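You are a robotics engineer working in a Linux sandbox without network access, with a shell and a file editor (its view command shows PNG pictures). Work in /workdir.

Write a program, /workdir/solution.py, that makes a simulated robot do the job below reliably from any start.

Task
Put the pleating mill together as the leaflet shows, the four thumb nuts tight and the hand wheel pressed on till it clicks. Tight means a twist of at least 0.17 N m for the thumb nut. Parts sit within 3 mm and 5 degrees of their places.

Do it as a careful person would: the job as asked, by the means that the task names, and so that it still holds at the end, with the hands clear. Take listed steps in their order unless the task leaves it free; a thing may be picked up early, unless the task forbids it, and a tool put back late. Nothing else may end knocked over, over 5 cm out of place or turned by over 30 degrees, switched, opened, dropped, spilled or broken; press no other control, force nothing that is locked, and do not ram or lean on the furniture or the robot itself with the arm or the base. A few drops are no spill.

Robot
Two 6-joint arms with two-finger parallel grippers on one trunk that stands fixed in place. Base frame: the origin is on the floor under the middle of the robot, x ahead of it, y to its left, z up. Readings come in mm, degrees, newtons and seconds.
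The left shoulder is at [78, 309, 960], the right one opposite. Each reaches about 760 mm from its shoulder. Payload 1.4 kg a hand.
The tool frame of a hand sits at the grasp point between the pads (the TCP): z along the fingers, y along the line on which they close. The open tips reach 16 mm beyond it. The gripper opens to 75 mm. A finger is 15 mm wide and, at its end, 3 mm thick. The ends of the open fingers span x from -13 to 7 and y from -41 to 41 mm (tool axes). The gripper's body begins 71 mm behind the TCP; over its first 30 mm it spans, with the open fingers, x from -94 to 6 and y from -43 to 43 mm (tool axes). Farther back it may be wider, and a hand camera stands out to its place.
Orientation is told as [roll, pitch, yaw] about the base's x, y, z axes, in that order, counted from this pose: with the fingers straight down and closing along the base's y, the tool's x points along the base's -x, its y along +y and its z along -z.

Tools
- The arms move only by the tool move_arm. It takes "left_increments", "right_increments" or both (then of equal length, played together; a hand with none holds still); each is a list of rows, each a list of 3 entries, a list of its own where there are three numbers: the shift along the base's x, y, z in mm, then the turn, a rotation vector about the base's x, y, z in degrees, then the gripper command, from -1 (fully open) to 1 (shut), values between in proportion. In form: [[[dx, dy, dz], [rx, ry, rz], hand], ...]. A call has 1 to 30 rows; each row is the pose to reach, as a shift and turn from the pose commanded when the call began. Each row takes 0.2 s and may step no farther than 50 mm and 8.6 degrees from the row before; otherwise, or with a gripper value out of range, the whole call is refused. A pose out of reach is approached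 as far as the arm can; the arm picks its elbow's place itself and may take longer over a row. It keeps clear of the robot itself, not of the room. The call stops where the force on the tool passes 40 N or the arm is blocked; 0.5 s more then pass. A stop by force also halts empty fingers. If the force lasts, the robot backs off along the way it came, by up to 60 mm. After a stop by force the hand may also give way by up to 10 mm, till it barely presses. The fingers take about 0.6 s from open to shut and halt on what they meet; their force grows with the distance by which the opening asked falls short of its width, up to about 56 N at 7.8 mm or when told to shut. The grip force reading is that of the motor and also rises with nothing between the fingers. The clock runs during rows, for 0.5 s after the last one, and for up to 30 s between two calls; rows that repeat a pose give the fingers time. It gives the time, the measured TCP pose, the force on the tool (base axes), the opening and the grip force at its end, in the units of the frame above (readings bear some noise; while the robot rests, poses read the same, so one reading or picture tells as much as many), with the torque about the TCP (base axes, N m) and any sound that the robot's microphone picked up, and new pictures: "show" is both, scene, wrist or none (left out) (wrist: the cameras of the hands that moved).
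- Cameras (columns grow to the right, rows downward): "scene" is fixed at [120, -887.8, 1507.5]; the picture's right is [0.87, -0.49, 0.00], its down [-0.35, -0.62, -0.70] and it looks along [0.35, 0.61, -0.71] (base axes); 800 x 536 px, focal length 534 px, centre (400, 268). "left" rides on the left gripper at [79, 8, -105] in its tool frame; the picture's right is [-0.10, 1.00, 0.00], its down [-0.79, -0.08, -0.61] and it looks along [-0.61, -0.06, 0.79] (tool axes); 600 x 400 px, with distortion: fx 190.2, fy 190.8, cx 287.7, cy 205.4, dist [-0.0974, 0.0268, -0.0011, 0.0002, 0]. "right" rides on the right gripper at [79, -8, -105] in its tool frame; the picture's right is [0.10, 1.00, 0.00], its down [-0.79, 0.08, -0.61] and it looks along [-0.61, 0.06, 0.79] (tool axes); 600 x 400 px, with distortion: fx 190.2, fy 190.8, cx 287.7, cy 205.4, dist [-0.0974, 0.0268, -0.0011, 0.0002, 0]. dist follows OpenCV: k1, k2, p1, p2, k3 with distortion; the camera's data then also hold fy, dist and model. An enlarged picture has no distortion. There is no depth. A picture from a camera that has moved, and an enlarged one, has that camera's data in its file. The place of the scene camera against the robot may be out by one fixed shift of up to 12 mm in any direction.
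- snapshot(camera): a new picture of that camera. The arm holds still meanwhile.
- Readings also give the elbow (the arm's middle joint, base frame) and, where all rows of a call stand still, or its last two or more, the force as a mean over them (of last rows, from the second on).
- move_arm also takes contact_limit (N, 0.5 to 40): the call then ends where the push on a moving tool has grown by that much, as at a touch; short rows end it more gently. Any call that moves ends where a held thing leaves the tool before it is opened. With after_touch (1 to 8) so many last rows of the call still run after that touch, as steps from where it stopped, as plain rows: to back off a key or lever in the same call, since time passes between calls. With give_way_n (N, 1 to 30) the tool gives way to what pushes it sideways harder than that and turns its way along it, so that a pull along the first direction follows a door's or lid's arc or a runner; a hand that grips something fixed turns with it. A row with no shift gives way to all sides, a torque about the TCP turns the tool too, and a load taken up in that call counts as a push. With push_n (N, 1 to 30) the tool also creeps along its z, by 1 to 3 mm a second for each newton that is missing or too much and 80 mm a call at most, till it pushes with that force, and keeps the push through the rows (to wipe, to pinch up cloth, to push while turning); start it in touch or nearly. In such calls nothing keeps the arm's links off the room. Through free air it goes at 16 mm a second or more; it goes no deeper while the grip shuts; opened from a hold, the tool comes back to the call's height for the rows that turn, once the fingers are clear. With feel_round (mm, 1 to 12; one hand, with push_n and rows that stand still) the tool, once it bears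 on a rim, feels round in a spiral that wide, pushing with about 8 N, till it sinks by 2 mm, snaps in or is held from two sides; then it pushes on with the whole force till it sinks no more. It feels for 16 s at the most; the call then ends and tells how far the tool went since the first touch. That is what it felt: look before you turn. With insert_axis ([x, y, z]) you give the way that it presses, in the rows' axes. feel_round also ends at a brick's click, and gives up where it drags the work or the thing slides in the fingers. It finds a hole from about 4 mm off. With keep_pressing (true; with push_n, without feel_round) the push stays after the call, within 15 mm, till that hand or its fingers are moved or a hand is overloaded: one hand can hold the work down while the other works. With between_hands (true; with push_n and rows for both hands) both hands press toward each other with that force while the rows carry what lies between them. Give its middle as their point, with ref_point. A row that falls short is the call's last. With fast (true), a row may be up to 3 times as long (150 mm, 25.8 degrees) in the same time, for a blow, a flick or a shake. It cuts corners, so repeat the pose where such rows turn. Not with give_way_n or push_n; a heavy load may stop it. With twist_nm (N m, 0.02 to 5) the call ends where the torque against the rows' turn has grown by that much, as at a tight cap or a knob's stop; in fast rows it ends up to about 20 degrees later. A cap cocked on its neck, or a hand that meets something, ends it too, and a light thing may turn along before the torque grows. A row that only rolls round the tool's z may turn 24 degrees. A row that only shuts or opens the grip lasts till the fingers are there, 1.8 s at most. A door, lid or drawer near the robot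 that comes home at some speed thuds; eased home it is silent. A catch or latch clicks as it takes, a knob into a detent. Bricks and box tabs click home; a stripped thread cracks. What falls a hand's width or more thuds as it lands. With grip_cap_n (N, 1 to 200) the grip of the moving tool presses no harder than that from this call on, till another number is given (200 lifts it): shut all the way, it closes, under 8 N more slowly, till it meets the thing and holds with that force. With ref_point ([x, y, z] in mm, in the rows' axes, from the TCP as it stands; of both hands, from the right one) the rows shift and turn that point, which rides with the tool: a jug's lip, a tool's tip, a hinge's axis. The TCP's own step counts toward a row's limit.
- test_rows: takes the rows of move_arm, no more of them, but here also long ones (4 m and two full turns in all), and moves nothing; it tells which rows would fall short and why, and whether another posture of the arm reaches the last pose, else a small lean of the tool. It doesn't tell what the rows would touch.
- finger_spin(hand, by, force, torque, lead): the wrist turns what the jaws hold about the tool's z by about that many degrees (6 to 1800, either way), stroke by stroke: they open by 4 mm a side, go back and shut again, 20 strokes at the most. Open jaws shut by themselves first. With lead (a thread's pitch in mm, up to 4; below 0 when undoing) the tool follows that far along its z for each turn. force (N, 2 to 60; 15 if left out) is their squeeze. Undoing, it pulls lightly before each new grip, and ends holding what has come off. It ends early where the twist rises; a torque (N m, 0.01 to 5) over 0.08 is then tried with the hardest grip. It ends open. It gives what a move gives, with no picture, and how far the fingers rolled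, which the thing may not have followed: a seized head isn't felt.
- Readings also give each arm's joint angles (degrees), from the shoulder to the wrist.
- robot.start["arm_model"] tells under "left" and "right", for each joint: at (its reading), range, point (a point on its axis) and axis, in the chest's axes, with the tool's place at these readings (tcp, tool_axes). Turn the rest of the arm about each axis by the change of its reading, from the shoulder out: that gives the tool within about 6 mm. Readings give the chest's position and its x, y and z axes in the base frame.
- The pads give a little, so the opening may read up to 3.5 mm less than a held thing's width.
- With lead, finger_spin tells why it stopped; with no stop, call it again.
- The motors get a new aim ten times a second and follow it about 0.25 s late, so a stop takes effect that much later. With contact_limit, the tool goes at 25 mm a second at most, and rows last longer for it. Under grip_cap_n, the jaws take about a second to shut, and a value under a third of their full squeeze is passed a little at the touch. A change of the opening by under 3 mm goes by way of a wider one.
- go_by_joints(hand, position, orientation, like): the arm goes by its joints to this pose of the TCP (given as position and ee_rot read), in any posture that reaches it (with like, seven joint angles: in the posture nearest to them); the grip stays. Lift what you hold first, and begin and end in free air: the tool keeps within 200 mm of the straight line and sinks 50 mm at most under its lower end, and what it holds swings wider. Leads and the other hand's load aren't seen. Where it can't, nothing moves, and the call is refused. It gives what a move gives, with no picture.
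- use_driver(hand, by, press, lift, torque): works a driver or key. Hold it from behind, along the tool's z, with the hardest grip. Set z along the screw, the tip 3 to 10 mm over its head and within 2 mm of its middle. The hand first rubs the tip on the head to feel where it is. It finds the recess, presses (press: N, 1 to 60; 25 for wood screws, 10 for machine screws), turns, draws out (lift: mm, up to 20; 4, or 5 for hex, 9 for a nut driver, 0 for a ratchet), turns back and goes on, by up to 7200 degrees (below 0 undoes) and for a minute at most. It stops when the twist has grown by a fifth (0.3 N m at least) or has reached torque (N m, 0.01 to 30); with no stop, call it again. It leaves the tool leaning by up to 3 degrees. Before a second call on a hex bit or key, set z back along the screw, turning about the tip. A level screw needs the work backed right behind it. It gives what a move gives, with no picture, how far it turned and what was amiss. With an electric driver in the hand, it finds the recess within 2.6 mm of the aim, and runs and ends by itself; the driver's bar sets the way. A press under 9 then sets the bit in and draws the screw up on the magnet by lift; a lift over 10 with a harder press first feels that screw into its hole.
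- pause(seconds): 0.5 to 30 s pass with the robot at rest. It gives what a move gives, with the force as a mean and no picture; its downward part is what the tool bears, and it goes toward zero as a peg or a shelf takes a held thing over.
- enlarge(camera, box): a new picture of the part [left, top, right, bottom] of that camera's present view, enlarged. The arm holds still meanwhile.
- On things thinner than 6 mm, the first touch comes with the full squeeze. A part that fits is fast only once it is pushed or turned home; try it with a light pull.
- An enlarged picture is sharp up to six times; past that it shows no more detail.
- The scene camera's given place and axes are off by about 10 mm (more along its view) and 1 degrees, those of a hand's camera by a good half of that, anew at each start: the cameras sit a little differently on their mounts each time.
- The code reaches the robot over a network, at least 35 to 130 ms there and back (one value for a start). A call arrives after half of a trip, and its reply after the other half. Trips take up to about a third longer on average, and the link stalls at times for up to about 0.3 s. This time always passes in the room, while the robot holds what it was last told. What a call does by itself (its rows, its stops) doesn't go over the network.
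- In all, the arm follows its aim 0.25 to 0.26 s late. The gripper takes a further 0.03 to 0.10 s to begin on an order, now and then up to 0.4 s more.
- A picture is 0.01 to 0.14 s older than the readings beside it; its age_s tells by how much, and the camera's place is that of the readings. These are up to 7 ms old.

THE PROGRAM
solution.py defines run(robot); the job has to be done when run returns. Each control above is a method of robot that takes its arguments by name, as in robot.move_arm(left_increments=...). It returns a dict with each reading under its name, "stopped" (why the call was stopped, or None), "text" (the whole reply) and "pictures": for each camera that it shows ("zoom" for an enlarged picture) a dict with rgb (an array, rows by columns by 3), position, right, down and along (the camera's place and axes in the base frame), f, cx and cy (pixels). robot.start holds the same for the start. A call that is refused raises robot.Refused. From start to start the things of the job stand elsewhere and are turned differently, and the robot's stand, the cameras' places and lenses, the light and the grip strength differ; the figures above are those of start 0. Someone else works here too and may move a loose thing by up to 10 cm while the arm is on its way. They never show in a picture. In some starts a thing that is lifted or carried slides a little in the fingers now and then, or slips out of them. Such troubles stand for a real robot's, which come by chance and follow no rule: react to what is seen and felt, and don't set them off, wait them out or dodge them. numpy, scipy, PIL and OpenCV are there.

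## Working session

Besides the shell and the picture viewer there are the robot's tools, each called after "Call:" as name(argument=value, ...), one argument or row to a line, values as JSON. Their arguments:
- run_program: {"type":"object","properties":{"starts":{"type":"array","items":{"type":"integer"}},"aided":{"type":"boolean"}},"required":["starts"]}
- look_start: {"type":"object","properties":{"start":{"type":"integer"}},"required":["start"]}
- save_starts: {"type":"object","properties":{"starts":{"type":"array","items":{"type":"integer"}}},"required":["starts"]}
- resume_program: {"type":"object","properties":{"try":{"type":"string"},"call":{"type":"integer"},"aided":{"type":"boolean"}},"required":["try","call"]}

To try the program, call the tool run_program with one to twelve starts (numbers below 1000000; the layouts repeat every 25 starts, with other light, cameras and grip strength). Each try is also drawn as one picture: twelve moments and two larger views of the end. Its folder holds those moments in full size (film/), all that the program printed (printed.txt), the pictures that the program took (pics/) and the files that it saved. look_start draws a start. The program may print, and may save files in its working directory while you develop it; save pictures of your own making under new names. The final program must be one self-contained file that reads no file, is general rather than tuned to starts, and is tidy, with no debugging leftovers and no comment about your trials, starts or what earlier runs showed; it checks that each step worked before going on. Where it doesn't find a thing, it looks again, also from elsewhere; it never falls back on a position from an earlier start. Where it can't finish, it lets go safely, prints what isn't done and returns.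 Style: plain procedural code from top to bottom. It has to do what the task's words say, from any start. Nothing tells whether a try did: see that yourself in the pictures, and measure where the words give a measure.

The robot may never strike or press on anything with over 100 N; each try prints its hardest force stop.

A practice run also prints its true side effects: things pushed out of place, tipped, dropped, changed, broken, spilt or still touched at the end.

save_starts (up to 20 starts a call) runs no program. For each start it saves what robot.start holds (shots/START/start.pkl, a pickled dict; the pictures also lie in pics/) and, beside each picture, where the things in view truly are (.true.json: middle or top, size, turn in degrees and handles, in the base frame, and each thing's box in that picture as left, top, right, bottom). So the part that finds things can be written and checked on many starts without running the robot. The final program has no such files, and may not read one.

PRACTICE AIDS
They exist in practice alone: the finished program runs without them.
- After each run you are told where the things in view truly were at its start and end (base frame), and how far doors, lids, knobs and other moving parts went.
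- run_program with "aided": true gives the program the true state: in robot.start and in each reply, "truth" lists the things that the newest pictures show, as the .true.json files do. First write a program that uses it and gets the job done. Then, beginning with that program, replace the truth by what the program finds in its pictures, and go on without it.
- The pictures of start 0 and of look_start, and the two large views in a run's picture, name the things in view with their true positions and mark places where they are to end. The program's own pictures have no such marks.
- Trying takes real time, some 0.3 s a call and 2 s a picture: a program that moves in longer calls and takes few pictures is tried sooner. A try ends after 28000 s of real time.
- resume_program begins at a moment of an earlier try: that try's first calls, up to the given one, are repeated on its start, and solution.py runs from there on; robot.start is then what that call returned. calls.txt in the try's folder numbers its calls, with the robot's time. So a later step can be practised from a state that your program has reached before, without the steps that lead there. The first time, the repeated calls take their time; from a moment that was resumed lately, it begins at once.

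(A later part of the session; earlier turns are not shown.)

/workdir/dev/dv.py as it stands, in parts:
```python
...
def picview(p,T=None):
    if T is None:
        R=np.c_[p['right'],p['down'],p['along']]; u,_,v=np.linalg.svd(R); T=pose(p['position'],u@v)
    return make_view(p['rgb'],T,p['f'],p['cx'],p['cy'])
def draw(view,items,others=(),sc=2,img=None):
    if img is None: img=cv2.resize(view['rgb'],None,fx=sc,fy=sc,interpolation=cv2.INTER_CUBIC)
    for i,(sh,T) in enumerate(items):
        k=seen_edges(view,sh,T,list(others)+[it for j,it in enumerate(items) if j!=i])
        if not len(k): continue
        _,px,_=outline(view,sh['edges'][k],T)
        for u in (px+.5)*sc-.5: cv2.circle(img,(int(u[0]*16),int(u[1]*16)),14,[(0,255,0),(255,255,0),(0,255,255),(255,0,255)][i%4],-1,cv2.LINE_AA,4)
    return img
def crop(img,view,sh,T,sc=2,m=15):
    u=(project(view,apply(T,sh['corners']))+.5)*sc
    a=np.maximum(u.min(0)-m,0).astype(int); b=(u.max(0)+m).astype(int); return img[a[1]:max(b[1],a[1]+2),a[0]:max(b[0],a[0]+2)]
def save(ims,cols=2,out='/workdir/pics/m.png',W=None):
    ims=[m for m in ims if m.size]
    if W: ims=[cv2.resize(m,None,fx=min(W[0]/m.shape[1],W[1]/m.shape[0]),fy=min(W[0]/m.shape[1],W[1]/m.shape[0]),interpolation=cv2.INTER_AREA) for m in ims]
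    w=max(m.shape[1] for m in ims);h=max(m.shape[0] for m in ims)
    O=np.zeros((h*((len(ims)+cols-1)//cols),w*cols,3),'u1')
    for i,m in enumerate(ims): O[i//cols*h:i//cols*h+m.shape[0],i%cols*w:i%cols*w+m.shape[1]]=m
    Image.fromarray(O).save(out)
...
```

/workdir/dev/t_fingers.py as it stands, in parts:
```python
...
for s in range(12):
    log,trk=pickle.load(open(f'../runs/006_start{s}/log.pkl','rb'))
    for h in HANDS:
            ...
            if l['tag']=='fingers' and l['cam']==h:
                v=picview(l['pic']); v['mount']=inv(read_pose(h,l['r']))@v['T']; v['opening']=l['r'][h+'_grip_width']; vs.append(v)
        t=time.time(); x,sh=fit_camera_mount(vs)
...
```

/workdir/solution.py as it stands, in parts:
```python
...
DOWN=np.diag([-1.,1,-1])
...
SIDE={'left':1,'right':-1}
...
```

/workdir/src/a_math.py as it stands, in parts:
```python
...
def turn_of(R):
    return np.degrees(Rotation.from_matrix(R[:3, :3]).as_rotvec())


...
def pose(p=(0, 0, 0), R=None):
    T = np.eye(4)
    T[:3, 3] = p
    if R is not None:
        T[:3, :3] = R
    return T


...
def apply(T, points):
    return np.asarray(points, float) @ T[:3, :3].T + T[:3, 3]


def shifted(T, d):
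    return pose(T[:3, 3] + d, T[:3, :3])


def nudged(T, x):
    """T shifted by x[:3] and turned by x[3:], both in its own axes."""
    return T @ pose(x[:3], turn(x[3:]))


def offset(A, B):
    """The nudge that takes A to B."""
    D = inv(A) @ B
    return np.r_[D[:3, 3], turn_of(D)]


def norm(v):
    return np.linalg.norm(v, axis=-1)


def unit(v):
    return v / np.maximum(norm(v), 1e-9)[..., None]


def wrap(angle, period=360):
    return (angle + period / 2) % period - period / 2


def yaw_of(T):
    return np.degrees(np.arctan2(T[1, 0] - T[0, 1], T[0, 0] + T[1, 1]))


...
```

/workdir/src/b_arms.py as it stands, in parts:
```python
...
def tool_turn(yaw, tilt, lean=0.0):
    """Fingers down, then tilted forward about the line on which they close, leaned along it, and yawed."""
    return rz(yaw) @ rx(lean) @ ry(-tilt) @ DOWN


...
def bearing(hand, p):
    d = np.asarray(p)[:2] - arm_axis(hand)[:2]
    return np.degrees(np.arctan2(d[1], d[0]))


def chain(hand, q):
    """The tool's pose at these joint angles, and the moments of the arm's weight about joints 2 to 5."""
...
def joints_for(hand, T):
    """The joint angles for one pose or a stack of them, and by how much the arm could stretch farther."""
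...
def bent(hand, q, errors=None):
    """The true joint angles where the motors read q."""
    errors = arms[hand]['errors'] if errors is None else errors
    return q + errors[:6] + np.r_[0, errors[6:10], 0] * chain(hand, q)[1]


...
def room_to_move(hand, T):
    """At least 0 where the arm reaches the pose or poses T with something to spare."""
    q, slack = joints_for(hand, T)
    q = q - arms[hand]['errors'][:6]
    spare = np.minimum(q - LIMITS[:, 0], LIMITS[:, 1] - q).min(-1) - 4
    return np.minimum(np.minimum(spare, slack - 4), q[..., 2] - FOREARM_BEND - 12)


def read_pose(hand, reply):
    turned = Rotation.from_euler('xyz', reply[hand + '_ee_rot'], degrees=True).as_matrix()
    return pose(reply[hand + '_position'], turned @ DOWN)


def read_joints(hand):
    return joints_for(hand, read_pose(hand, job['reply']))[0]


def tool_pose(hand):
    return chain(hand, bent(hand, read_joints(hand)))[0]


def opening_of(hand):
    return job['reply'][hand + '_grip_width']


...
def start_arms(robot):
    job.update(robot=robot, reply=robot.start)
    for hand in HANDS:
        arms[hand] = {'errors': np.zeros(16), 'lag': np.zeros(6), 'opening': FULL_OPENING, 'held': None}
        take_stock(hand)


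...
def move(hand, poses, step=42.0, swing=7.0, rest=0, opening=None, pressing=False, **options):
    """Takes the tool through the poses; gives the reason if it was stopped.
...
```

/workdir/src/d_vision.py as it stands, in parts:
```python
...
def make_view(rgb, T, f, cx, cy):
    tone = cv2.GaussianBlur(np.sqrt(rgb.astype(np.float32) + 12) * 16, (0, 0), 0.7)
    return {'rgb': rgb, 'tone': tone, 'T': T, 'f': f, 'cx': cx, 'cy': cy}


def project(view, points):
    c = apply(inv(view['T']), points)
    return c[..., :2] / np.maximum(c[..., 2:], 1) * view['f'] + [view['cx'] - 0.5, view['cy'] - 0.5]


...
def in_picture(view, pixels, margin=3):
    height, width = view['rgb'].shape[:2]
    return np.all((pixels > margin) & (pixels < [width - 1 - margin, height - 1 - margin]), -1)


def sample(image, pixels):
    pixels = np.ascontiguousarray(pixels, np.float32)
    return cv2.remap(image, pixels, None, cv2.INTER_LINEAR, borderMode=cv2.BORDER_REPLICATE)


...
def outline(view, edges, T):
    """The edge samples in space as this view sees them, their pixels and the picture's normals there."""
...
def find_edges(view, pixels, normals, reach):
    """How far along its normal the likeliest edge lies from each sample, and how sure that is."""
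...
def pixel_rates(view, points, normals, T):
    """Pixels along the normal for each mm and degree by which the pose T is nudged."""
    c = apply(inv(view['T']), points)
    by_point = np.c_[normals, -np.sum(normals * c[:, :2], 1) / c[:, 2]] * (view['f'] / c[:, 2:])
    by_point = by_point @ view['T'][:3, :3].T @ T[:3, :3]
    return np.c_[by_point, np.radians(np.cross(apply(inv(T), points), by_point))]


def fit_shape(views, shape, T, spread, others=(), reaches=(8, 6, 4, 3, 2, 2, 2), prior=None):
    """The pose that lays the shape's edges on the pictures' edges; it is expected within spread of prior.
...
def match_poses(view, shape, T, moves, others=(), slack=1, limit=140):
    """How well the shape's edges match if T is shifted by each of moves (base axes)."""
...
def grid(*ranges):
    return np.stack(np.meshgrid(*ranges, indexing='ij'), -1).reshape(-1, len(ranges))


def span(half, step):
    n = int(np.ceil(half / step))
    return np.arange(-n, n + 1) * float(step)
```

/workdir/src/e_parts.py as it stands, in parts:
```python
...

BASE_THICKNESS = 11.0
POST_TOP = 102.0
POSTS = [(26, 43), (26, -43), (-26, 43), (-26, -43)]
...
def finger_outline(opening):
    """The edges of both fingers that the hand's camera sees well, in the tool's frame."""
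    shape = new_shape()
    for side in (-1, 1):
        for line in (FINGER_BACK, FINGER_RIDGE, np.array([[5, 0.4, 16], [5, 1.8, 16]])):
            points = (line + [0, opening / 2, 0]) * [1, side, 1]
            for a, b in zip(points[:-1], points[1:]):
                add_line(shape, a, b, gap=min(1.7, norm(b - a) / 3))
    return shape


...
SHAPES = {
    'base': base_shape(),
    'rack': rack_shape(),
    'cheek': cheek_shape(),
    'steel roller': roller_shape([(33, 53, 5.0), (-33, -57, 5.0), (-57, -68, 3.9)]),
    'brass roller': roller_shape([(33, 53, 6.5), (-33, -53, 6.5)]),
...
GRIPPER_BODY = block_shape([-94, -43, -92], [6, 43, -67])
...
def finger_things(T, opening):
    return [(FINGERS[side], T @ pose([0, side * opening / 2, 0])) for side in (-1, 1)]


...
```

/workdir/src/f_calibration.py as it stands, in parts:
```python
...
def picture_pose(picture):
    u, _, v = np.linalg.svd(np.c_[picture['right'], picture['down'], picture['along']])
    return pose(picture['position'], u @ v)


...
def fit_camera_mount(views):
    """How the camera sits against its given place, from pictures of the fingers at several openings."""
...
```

View /workdir/pics/m.png

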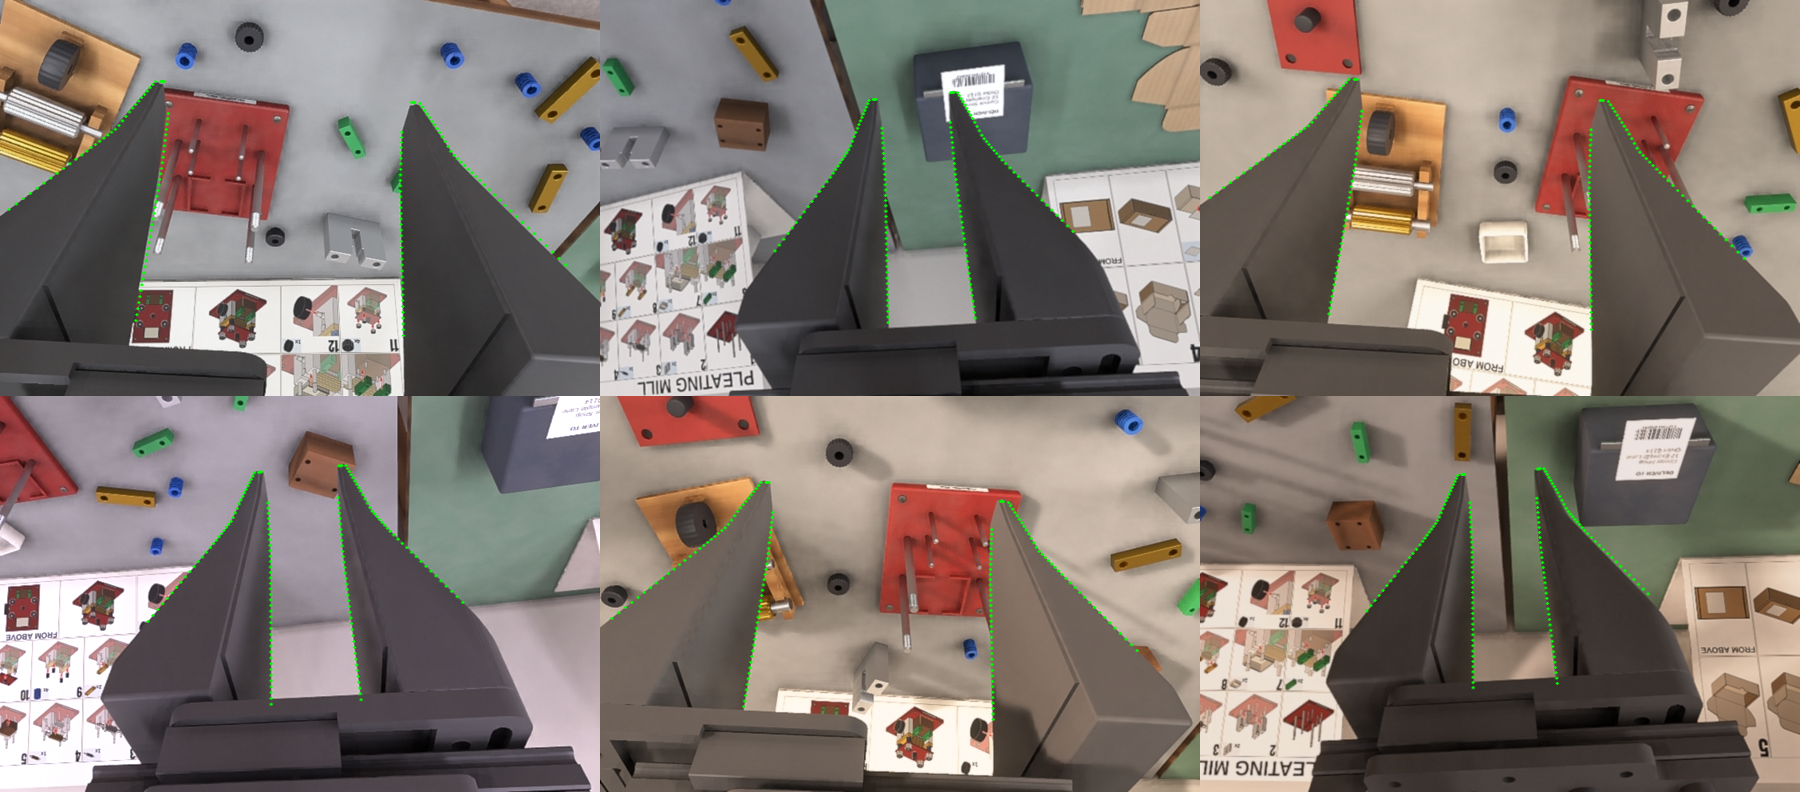

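```bash
cd /workdir/dev; cat > geo5.py <<'E'
from dv import *
import scipy.sparse as sp, scipy.sparse.linalg as spl
obs=[]
for s in range(12):
    log,trk=pickle.load(open(f'../runs/006_start{s}/log.pkl','rb'))
    for h in HANDS:
        vs=[]
        for l in log:
            if l['tag']=='fingers' and l['cam']==h:
                v=picview(l['pic']); v['T']=v['mount']=inv(read_pose(h,l['r']))@v['T']; v['opening']=l['r'][h+'_grip_width']; vs.append(v)
        obs.append(vs)
try: X=pickle.load(open('mounts.pkl','rb'))
except Exception:
    X=[inv(nudged(np.eye(4),fit_camera_mount(vs)[0])) for vs in obs]; pickle.dump(X,open('mounts.pkl','wb'))
def res(P,zs): return np.array([[np.interp(-z,-P[:,2],P[:,k]) for k in range(3)] for z in zs])
B=res(FINGER_BACK,[15,11,3,-4,-13,-22,-31]); Rg=res(FINGER_RIDGE,[15,7,0,-7,-14,-22,-32,-43]); Tp=np.array([[5,.5,16],[5,1.7,16.]])
P0=np.vstack([B,Rg,Tp]); P=P0.copy(); nb,nr=len(B),len(Rg)
segs=[(i,i+1) for i in range(nb-1)]+[(nb+i,nb+i+1) for i in range(nr-1)]+[(nb+nr,nb+nr+1)]
W=[];S=[]
for a,b in segs:
    n=max(3,int(norm(P[a]-P[b])/1.7))
    for t in (np.arange(n)+.5)/n:
        w=np.zeros(len(P)); w[a]=1-t; w[b]=t; W.append(w); d=np.zeros(len(P)); d[a]=-1; d[b]=1; S.append(d)
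W=np.array(W);S=np.array(S)
def edges(P,w): return np.vstack([np.c_[(W@P+[0,w/2,0])*[1,k,1],unit(S@P)*[1,k,1],np.zeros(len(W))] for k in(-1,1)])
dw=np.zeros((24,3)); npar=len(P)*2; N=npar+24*9
for it in range(14):
    rc=[5,5,4,4,4,3,3,3,2.5][min(it,8)]; A=np.zeros((N,N)); b=np.zeros(N); ss=[]
    for i,vs in enumerate(obs):
        for j,v in enumerate(vs):
            E=edges(P,v['opening']+dw[i,j]); pts,px,nrm=outline(v,E,X[i]); gap,wt=find_edges(v,px,nrm,rc); wt=wt*in_picture(v,px)/(1+(gap/(.35*rc))**2)**2
            J=pixel_rates(v,pts,nrm,X[i]); sg=np.repeat([-1,1],len(W)); WW=np.vstack([W,W])
            F=np.c_[J[:,0:1]*WW,(J[:,1]*sg)[:,None]*WW,J,J[:,1]*sg/2]; idx=np.r_[np.arange(npar),npar+i*9+np.arange(6),npar+i*9+6+j]
            A[np.ix_(idx,idx)]+=F.T@(F*wt[:,None])*.3; b[idx]+=F.T@(wt*gap)*.3; ss.append(np.mean(np.exp(-gap**2/1.5)*(wt>0)))
        k=npar+i*9; pr=np.r_[[1/25]*3,[1/.3]*3,[1/.15**2]*3]; A[k:k+9,k:k+9]+=np.diag(pr); b[k:k+9]+=pr*np.r_[offset(X[i],np.eye(4)),-dw[i]]
    pr=np.r_[np.ones(len(P))*.3,np.ones(len(P))*.3]; pr[len(P)]=100; pr[len(P)+2]=100
    A[:npar,:npar]+=np.diag(pr); b[:npar]+=pr*(P0-P)[:,:2].T.ravel()
    d=np.linalg.solve(A,b)*1.2; P[:,:2]+=d[:npar].reshape(2,-1).T
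    for i in range(24): k=npar+i*9; X[i]=nudged(X[i],d[k:k+6]); dw[i]+=d[k+6:k+9]
    print(it,np.mean(ss).round(3),end='; ')
print(); print(np.round(P,2).tolist()); O=np.array([offset(x,np.eye(4)) for x in X]); print(O.mean(0),O.std(0),dw.mean(0),dw.std(0)); print(np.round(ss,2))
E
python geo5.py
```

```text
0 0.711; 1 0.738; 2 0.749; 3 0.753; 4 0.753; 5 0.767; 6 0.766; 7 0.765; 8 0.767; 9 0.765; 10 0.764; 11 0.764; 12 0.763; 13 0.764; 
[[-6.44, 0.03, 15.0], [-10.58, 0.11, 11.0], [-17.72, 0.1, 3.0], [-23.6, 0.39, -4.0], [-31.54, 0.94, -13.0], [-39.54, 1.47, -22.0], [-47.48, 1.99, -31.0], [5.54, 2.58, 15.0], [5.33, 4.19, 7.0], [5.38, 5.44, 0.0], [5.03, 6.83, -7.0], [5.87, 7.95, -14.0], [5.58, 11.68, -22.0], [5.6, 15.86, -32.0], [5.64, 20.46, -43.0], [4.54, 0.7, 16.0], [4.98, 1.71, 16.0]]
[ 0.64  0.15 -1.38  0.16 -0.    0.  ] [4.36 3.33 4.65 0.4  0.21 0.53] [ 0.01 -0.01  0.  ] [0.04 0.06 0.08]
[0.54 0.53 0.93 0.84 0.6  0.95 0.75 0.67 0.9  0.94 0.35 0.77 0.94 0.86 0.95 0.91 0.34 0.84 0.93 0.92 0.83 0.74 0.83 0.96 0.93 0.41 0.97 0.54 0.93 0.98 0.68 0.95 0.88 0.9  0.87 0.94 0.94 0.84 0.86
 0.93 0.51 0.92 0.63 0.92 0.66 0.84 0.46 0.89 0.94 0.72 0.96 0.77 0.35 0.85 0.83 0.07 0.75 0.83 0.79 0.82 0.54 0.67 0.89 0.6  0.79 0.83 0.88 0.44 0.45 0.89 0.43 0.67]
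```

```bash
cd /workdir/dev; python - <<'E'
from dv import *
for s in (0,9):
    st=pickle.load(open(f'../shots/{s}/start.pkl','rb'))
    log,trk=pickle.load(open(f'../runs/006_start{s}/log.pkl','rb'))
    for h in HANDS:
        m=inv(read_pose(h,st))@picture_pose(st['pictures'][h]); print(h,m[:3,3],turn_of(m), st['pictures'][h]['f'],st['pictures'][h]['cx'])
        for l in log:
            if l['cam']==h: print('  ',l['tag'],offset(m,inv(read_pose(h,l['r']))@picture_pose(l['pic'])),l['pic']['f'],l['pic']['cx'],l['pic']['cy'])
E
```

```text
right [  77.88   -7.37 -105.41] [-30.58 -27.6   81.09] 190.2 287.7
   fingers [-0.01  0.08  0.06  0.    0.01 -0.02] 445.4 294.0 134.8
   survey [ 0.62 -0.2   0.18  0.03 -0.04 -0.01] 345.9 295.7 386.5
   fingers [ 0.73 -0.22  0.31  0.06 -0.03 -0.01] 445.4 294.0 134.8
   fingers [ 0.35 -0.61  0.28 -0.05 -0.03 -0.01] 445.4 294.0 134.8
   survey [ 0.49 -0.68  0.37  0.   -0.12  0.04] 345.9 295.7 386.5
   survey [ 0.32 -0.61  0.6  -0.02  0.03  0.05] 345.9 295.7 386.5
left [  79.1     7.16 -104.61] [-28.37 -31.27  91.8 ] 190.2 287.7
   fingers [ 0.08 -0.23 -0.05 -0.01  0.03 -0.01] 445.4 294.0 134.8
   survey [-0.13  0.08  0.05 -0.05  0.01 -0.02] 345.9 295.7 386.5
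   survey [-0.07  0.35  0.01 -0.06 -0.01 -0.02] 345.9 295.7 386.5
   fingers [-0.09  0.37 -0.13 -0.06 -0.02 -0.02] 445.4 294.0 134.8
   fingers [-0.07  0.    0.25 -0.01  0.06  0.06] 445.4 294.0 134.8
right [  79.29   -6.97 -105.22] [-30.51 -27.68  81.2 ] 190.2 287.7
   fingers [ 0.09  0.09  0.07 -0.    0.   -0.  ] 445.4 294.0 134.8
   survey [ 0.25 -0.34 -0.12 -0.04 -0.05 -0.05] 345.9 295.7 386.5
   fingers [-0.24 -0.04 -0.06 -0.11 -0.14 -0.03] 445.4 294.0 134.8
   fingers [ 0.1   0.03  0.42 -0.16  0.11 -0.17] 445.4 294.0 134.8
   survey [ 0.11 -0.04  0.12 -0.    0.03 -0.07] 345.9 295.7 386.5
   survey [-0.24 -0.32  0.22 -0.02  0.04 -0.08] 345.9 295.7 386.5
left [  78.8     7.55 -104.83] [-28.4  -31.41  91.77] 190.2 287.7
   fingers [-0.01 -0.08 -0.06 -0.01 -0.01 -0.02] 445.4 294.0 134.8
   survey [ 0.17  0.74  0.05 -0.04  0.05  0.02] 345.9 295.7 386.5
   survey [0.24 0.14 0.31 0.09 0.03 0.02] 345.9 295.7 386.5
   fingers [0.24 0.14 0.31 0.09 0.03 0.03] 445.4 294.0 134.8
   fingers [ 0.34  0.41 -0.29 -0.   -0.12 -0.06] 445.4 294.0 134.8
```

```bash
cd /workdir/dev; sed -i "s/v\['T'\]=v\['mount'\]=inv(read_pose(h,l\['r'\]))@v\['T'\];/v['T']=v['mount']=vs[0]['mount'] if vs else inv(read_pose(h,l['r']))@v['T'];/" geo5.py; python geo5.py
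```

```text
0 0.723; 1 0.946; 2 0.96; 3 0.961; 4 0.961; 5 0.964; 6 0.964; 7 0.964; 8 0.965; 9 0.965; 10 0.965; 11 0.964; 12 0.965; 13 0.965; 
[[-6.33, 0.04, 15.0], [-10.32, 0.11, 11.0], [-17.49, 0.09, 3.0], [-23.57, 0.42, -4.0], [-31.73, 1.0, -13.0], [-39.79, 1.54, -22.0], [-47.77, 2.07, -31.0], [5.39, 2.77, 15.0], [5.28, 4.28, 7.0], [5.31, 5.54, 0.0], [5.02, 6.9, -7.0], [5.88, 8.03, -14.0], [5.52, 11.84, -22.0], [5.62, 15.94, -32.0], [5.65, 20.55, -43.0], [4.63, 0.67, 16.0], [5.09, 1.66, 16.0]]
[ 0.7   0.15 -1.24  0.16 -0.    0.05] [4.42 3.37 4.88 0.33 0.27 0.35] [-0.01  0.02 -0.  ] [0.05 0.07 0.08]
[0.95 0.99 0.97 0.96 0.97 0.95 0.97 0.98 0.94 0.98 0.97 0.93 0.97 0.99 0.98 0.97 0.96 0.96 0.96 0.99 0.98 0.95 0.93 0.97 0.95 0.98 0.99 0.95 0.98 0.98 0.95 0.96 0.89 0.98 0.98 0.95 0.95 0.98 0.94
 0.98 0.97 0.96 0.94 0.98 0.98 0.97 0.95 0.95 0.96 0.99 0.98 0.96 0.98 0.99 0.93 0.99 0.96 0.96 0.96 0.94 0.92 0.98 0.97 0.97 0.97 0.99 0.98 0.99 0.98 0.95 0.98 0.96]
```

```bash
cd /workdir; python - <<'E'
import re
p='src/e_parts.py'; s=open(p).read()
s=re.sub(r"FINGER_BACK = .*\nFINGER_RIDGE = .*\n","""FINGER_BACK = np.array([[-6.33, 0.04, 15], [-10.32, 0.11, 11], [-17.49, 0.09, 3], [-23.57, 0.42, -4], [-39.79, 1.54, -22],
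                        [-47.77, 2.07, -31]])
FINGER_RIDGE = np.array([[5.39, 2.77, 15], [5.28, 4.28, 7], [5.31, 5.54, 0], [5.02, 6.9, -7], [5.88, 8.03, -14],
                         [5.52, 11.84, -22], [5.65, 20.55, -43]])
FINGER_TIP = np.array([[4.63, 0.67, 16], [5.09, 1.66, 16]])
""",s)
s=s.replace("np.array([[5, 0.4, 16], [5, 1.8, 16]])","FINGER_TIP")
s=s.replace("BASE_THICKNESS = 11.0\n","TABLE = 720.0\nBASE_TOP = TABLE + 11.0\n")
open(p,'w').write(s)
E
cat > src/f_calibration.py <<'E'
# ---------------------------------------------------------------- pictures

def picture_pose(picture):
    u, _, v = np.linalg.svd(np.c_[picture['right'], picture['down'], picture['along']])
    return pose(picture['position'], u @ v)


def camera_mount(hand, errors=None):
    """The camera's pose in the tool's frame."""
    arm, start = arms[hand], job['robot'].start
    if 'mount' not in arm:
        arm['mount'] = inv(read_pose(hand, start)) @ picture_pose(start['pictures'][hand])
    return nudged(np.eye(4), (arm['errors'] if errors is None else errors)[10:]) @ arm['mount']


def refresh(view):
    """Places a view by the present calibration."""
    tool = chain(view['by'], bent(view['by'], view['joints']))[0]
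    view.update(tool=tool, T=tool @ camera_mount(view['by']), hand=finger_things(tool, view['opening']) + [(GRIPPER_BODY, tool)])
    return view


def enlarged(hand, box):
    job['reply'] = job['robot'].enlarge(camera=hand, box=[int(round(edge)) for edge in box])
    picture = job['reply']['pictures']['zoom']
    view = make_view(picture['rgb'], None, picture['f'], picture['cx'], picture['cy'])
    view.update(by=hand, joints=read_joints(hand), opening=opening_of(hand))
    return refresh(view)


def look(hand, points, margin=6):
    """An enlarged picture from the hand's camera that shows these points."""
    lens = job['robot'].start['pictures'][hand]
    c = apply(inv(tool_pose(hand) @ camera_mount(hand)), points)
    xy = np.clip(c[:, :2] / np.maximum(c[:, 2:], 5), -1.5, 1.5)
    r2 = np.sum(xy ** 2, 1, keepdims=True)
    pixels = xy * (1 + lens['dist'][0] * r2 + lens['dist'][1] * r2 ** 2) * lens['f'] + [lens['cx'], lens['cy']]
    size = np.array(lens['rgb'].shape[1::-1], float)
    half = size / 2 * np.clip(np.max((np.ptp(pixels, axis=0) + 2 * margin) / size), 1 / 6, 0.62)
    middle = np.clip((pixels.min(0) + pixels.max(0)) / 2, half, size - half)
    return enlarged(hand, np.r_[middle - half, middle + half])


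def look_wide(hand):
    """The part of the camera's view that lies before the finger tips."""
    lens = job['robot'].start['pictures'][hand]
    return enlarged(hand, np.array([-0.79, -1, 0.79, 0.05]) * lens['f'] + [lens['cx'], lens['cy']] * 2)


def colour_mask(view, colour):
    """How much each pixel is of this colour, with the table taken as grey."""
    if 'hsv' not in view:
        rgb = cv2.GaussianBlur(view['rgb'].astype(np.float32), (0, 0), 0.8) + 2
        few = rgb[::6, ::6].reshape(-1, 3)
        plain = few[(np.ptp(few, axis=1) < 0.27 * few.max(1)) & (few.max(1) > 75)]
        view['hsv'] = cv2.cvtColor(rgb / np.float32(np.median(plain, 0) if len(plain) > 50 else 150), cv2.COLOR_RGB2HSV)
    hue, saturation, value = view['hsv'].transpose(2, 0, 1)
    if colour in HUES:
        middle, spread, least = HUES[colour]
        return np.clip(1.5 - np.abs(wrap(hue - middle)) / spread, 0, 1) * np.clip((saturation - least) / 0.12 + 0.5, 0, 1)
    low, high = GREYS[colour]
    level = np.clip(np.minimum(value - low, high - value) / 0.1 + 0.5, 0, 1)
    return level * np.clip(((0.33 if colour == 'black' else 0.2) - saturation) / 0.1 + 0.5, 0, 1)


HUES = {'red': (357, 13, 0.35), 'wood': (25, 11, 0.28), 'gold': (42, 13, 0.38), 'green': (140, 28, 0.3), 'blue': (220, 22, 0.4)}
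GREYS = {'black': (-1, 0.56), 'grey': (0.45, 9), 'white': (1.1, 9)}


def mask_view(view, mask):
    """The view with a mask in place of its picture."""
    plain = make_view(np.dstack([mask * 255] * 3).astype(np.uint8), view['T'], view['f'], view['cx'], view['cy'])
    return dict(plain, hand=view['hand'])


def peaks_on_plane(view, mask, height, radius, least, count):
    """The places at this height round which the mask is densest."""
    xs, ys = np.arange(240, 800, 2.0), np.arange(-800, 560, 2.0)
    points = grid(xs, ys, [height])
    pixels = project(view, points)
    inside = in_picture(view, pixels, 0) & ((points - view['T'][:3, 3]) @ view['T'][:3, 2] > 20)
    plane = sample(mask.astype(np.float32), pixels.reshape(len(xs), len(ys), 2)) * inside.reshape(len(xs), len(ys))
    plane = cv2.GaussianBlur(plane, (0, 0), radius / 3)
    tops = np.flatnonzero((plane >= cv2.dilate(plane, np.ones((int(radius) | 1,) * 2))) & (plane > least))
    return points[tops[np.argsort(-plane.ravel()[tops])[:count]]]


def best_match(view, shape, poses, moves, others=(), slack=2):
    """Of the poses, each shifted by each of the moves, the one that matches best, and its score."""
    scores = np.array([match_poses(view, shape, T, moves, others, slack) for T in poses])
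    k, m = np.unravel_index(scores.argmax(), scores.shape)
    return shifted(poses[k], moves[m]), scores[k, m]


# ---------------------------------------------------------------- calibration

ERROR_SPREAD = np.array([3, 3, 3, 3, 3, 3, 0.12, 0.15, 0.4, 0.5, 0.5, 0.25, 0.7, 0.12, 0.12, 0.15])


def fit_camera_mount(views):
    """How the camera sits against its given place, from pictures of the fingers at several openings."""
    views = [dict(view, T=arms[view['by']]['mount'], hand=[]) for view in views]
    shapes = [finger_outline(view['opening']) for view in views]
    T = np.eye(4)
    for reach, step, slack in ((16, 1.6, 4), (3, 0.6, 1)):
        moves = grid(*[span(reach, step)] * 3)
        scores = sum(match_poses(view, shape, T, moves, slack=slack, limit=40) for view, shape in zip(views, shapes))
        T = shifted(T, moves[scores.argmax()])
    T, share, _ = fit_shape(views, shapes, T, [8, 8, 8, 0.5, 0.5, 0.5], reaches=(8, 6, 5, 5, 4, 4, 3, 3, 2.5, 2, 2, 2))
    return offset(T, np.eye(4)), share


def find_base(view, guesses, yaws):
    """The base near one of the guessed places, in a view that may be some degrees off."""
    red = cv2.morphologyEx(colour_mask(view, 'red'), cv2.MORPH_CLOSE, np.ones((9, 9)))
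    red = mask_view(view, cv2.morphologyEx(red, cv2.MORPH_OPEN, np.ones((13, 13))))
    shape = SHAPES['base']
    rim = dict(shape, edges=shape['edges'][shape['edges'][:, 2] < -1])
    found = []
    for p in guesses:
        T, _ = best_match(red, rim, [pose(p, rz(yaw)) for yaw in yaws], grid(span(42, 3.5), span(42, 3.5), [0]), slack=5)
        T = fit_shape([red], rim, T, [20, 20, 20, 4, 4, 5], reaches=(20, 15, 12, 10, 8, 6, 4))[0]
        for reaches in ((14, 12, 10, 8, 6, 4, 3, 3, 2, 2), (6, 5, 4, 3, 3, 2, 2)):
            found.append(fit_shape([view], shape, T, [20, 20, 20, 5, 5, 5], reaches=reaches)[:2])
    return max(found, key=lambda fit: fit[1], default=(None, 0))


def calibrate():
    """The errors of both arms and the mill's place that best explain all sightings of the base."""
    hands = [hand for hand in HANDS if any(sighting[0] == hand for sighting in job['sightings'])]
    spread = np.concatenate([[200, 200, 50]] + [ERROR_SPREAD for _ in hands])
    place = [*job['mill'][:2, 3], yaw_of(job['mill'])]
    prior = np.concatenate([place] + [np.r_[np.zeros(10), arms[hand]['mount error']] for hand in hands])

    def misses(x):
        errors = {hand: x[3 + 16 * k:19 + 16 * k] for k, hand in enumerate(hands)}
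        mounts = {hand: camera_mount(hand, errors[hand]) for hand in hands}
        mill = pose([x[0], x[1], BASE_TOP], rz(x[2]))
        rows = [offset(mill, chain(hand, bent(hand, q, errors[hand]))[0] @ mounts[hand] @ seen) / [0.5, 0.5, 0.5, 0.14, 0.14, 0.14]
                for hand, q, seen in job['sightings']]
        return np.r_[np.ravel(rows), (x - prior) / spread]

    start = np.concatenate([place] + [arms[hand]['errors'] for hand in hands])
    result = least_squares(misses, start, x_scale=spread, loss='soft_l1', f_scale=2.5, ftol=1e-4, max_nfev=12)
    job['mill'] = pose([result.x[0], result.x[1], BASE_TOP], rz(result.x[2]))
    for k, hand in enumerate(hands):
        arms[hand]['errors'] = result.x[3 + 16 * k:19 + 16 * k]
    job['misses'] = result.fun  # dev


def note_sighting(view, T):
    job['sightings'].append((view['by'], view['joints'], inv(view['T']) @ T))
    calibrate()


def viewpoints(hand, target, ranges, tilts=(0, 12, 24, 36)):
    """Tool poses within reach from which the target lies before the finger tips, at one of these ranges."""
    poses = []
    for yaw, tilt, side, reach in grid([-60, -30, 0, 30, 60], tilts, [-18, 0, 18], ranges):
        R = rz(bearing(hand, target)) @ rx(side) @ ry(-tilt) @ rz(yaw) @ DOWN
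        poses.append(pose(target - R @ (arms[hand]['mount'][:3, 3] + ry(-17) @ [0, 0, reach]), R))
    poses = np.array(poses)
    return poses[(room_to_move(hand, poses) > 3) & (poses[:, 2, 3] > BASE_TOP + POST_TOP + 60)]


def calibrate_arm(hand, wanted):
    """Looks at the base from postures that differ as much as they can."""
    poses, used, good = viewpoints(hand, job['mill'][:3, 3], (285, 340)), [], 0
    joints = joints_for(hand, poses)[0]
    while good < wanted and len(used) < 2 * wanted:
        if used:
            k = np.argmax(np.min([norm((joints - q) * [2, 1, 1, 1, 1, 0.5]) for q in used], 0))
        else:
            k = np.argmin(norm(joints - np.median(joints, 0)))
        used.append(joints[k])
        move(hand, [poses[k]], opening=FULL_OPENING, rest=1)
        view = look(hand, apply(job['mill'], SHAPES['base']['corners']), 6 if good > 1 else 20)
        T, share = find_base(view, [job['mill'][:3, 3]], yaw_of(job['mill']) + span(6, 3))
        say('sighting', hand, share, offset(job['mill'], T))  # dev
        if share > 0.42:
            note_sighting(view, T)
            good += 1
    return good >= 3
E
cat > src/z_run.py <<'E'
# ---------------------------------------------------------------- the job

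def park(hand):
    move(hand, [pose([330, 400 * SIDE[hand], 960], tool_turn(10 * SIDE[hand], 5))], opening=22)


def look_at_fingers(hand):
    lens = job['robot'].start['pictures'][hand]
    return enlarged(hand, np.array([-0.62, -0.29, 0.62, 0.54]) * lens['f'] + [lens['cx'], lens['cy']] * 2)


def run(robot):
    start_arms(robot)
    job.update(sightings=[])
    for hand in ('left', 'right'):
        views = [look_at_fingers(hand)]
        if hand == 'left':
            park(hand)
        else:
            move(hand, [pose([400, -130, 990], tool_turn(8, 10))], opening=22, rest=1)
        views.append(look_at_fingers(hand))
        error, share = fit_camera_mount(views)
        say('mount', hand, error, share)  # dev
        arms[hand]['mount error'] = arms[hand]['errors'][10:] = error
    view = look_wide('right')
    T, share = find_base(view, peaks_on_plane(view, colour_mask(view, 'red'), BASE_TOP, 60, 0.3, 3), span(42, 6))
    say('base', T[:3, 3], turn_of(T), share)  # dev
    job['mill'] = pose([T[0, 3], T[1, 3], BASE_TOP], rz(yaw_of(T)))
    note_sighting(view, T)
    calibrate_arm('right', 5)
    for hand in HANDS:
        if hand == 'left':
            calibrate_arm('left', 5)
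        for x, y, z, tilt in {'right': [(370, -130, 990, 0), (480, -150, 980, 24), (490, -440, 980, 24), (370, -460, 990, 0)], 'left': [(490, 150, 980, 24), (370, 190, 990, 0)]}[hand]:
            T = pose([x, y, z], tool_turn(0, tilt))
            move(hand, [T], rest=1)
            say('survey', room_to_move(hand, T), offset(T, tool_pose(hand)))  # dev
            look_wide(hand)
        park(hand)
    say('mill', job['mill'][:3, 3], yaw_of(job['mill']), arms['right']['errors'], arms['left']['errors'], job['misses'][:-35].reshape(-1, 6).std(0))  # dev
E
cat > dev/hooks.py <<'E'


# ---- development hooks
import pickle, time, traceback
np.set_printoptions(precision=2, suppress=True, linewidth=200)
LOG = {'views': [], 'states': []}
_T0 = time.time()
def say(*a):
    print('%4.0f' % job['reply']['t'], *[('%.2f' % x if isinstance(x, (float, np.floating)) else x) for x in a])
_enlarged = enlarged
def enlarged(hand, box):
    v = _enlarged(hand, box)
    m = {k: v[k] for k in ('T', 'f', 'cx', 'cy', 'by', 'joints', 'opening', 'tool')}
    m.update(t=job['reply']['t'], n=len(LOG['views']), truth=job['reply'].get('truth'), things=[dict(t) for t in job.get('things', [])], held=arms[hand]['held'] and dict(arms[hand]['held']), mill=job.get('mill'))
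    LOG['views'].append(m); v['n'] = m['n']
    return v
_run = run
def run(robot):
    try:
        _run(robot)
    except Exception:
        traceback.print_exc()
    LOG.update(arms=arms, job={k: v for k, v in job.items() if k not in ('robot', 'reply')})
    pickle.dump(LOG, open('log.pkl', 'wb'))
    print('wall %.0f cpu %.0f views %d' % (time.time() - _T0, time.process_time(), len(LOG['views'])))
E
cat > build.py <<'E'
"""python build.py [final] [extra dev files...] -> solution.py"""
import glob, sys, re
final = 'final' in sys.argv
text = '\n\n'.join(open(f).read().strip('\n') + '\n' for f in sorted(glob.glob('/workdir/src/[a-z]_*.py')))
if final:
    text = ''.join(l for l in text.splitlines(True) if not l.rstrip().endswith('# dev'))
else:
    for f in sys.argv[1:]: text += '\n\n' + open(f).read()
    text += open('/workdir/dev/hooks.py').read()
compile(text, 'solution.py', 'exec')
open('/workdir/solution.py', 'w').write(text)
print(len(text.splitlines()), 'lines')
E
python build.py; cd dev; cat > t_base.py <<'E'
from dv import *
ims=[]
for s in range(12):
    log,trk=pickle.load(open(f'../runs/006_start{s}/log.pkl','rb'))
    l=[l for l in log if l['tag']=='survey'][-1]; view=picview(l['pic']); view['hand']=[]
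    t=time.time(); g=peaks_on_plane(view, colour_mask(view, 'red'), BASE_TOP, 60, 0.3, 3)
    T,share=find_base(view,g,span(42,6)); print(s,len(g),T[:3,3],turn_of(T),'%.2f %.1fs'%(share,time.time()-t))
    ims.append(crop(draw(view,[(SHAPES['base'],T)]),view,SHAPES['base'],T))
save(ims,4,W=(400,400))
E
python t_base.py
```

```text
954 lines
0 1 [ 536.87 -194.18  728.73] [ 0.4  2.3 -3.9] 0.65 0.8s
1 1 [ 518.16 -161.71  741.76] [ 2.01 -3.48 -0.26] 0.68 0.8s
2 1 [ 526.84 -176.95  736.09] [-1.02 -2.87  2.42] 0.69 0.8s
3 1 [509.74 -66.95 730.93] [ 3.07 -0.66 -0.62] 0.58 0.8s
4 2 [525.75  36.09 750.39] [ 3.26 -3.13 -2.01] 0.65 1.0s
5 1 [ 516.63 -136.2   738.38] [-0.31 -1.86 -3.  ] 0.53 0.8s
6 1 [521.79 -70.29 734.3 ] [ 0.22 -2.67  2.1 ] 0.52 0.7s
7 1 [512.4  -87.67 731.68] [ 0.61 -0.34 -2.17] 0.52 0.8s
8 1 [513.35 -98.48 730.97] [-1.78 -0.2  -1.6 ] 0.66 0.7s
9 1 [529.19 -83.08 735.67] [-0.92 -3.09 -0.54] 0.59 0.8s
10 2 [499.19 -68.87 731.81] [ 2.36 -0.78  1.67] 0.55 1.1s
11 1 [ 597.68 -101.07  749.41] [ 1.82 -6.21  1.54] 0.69 0.8s
```

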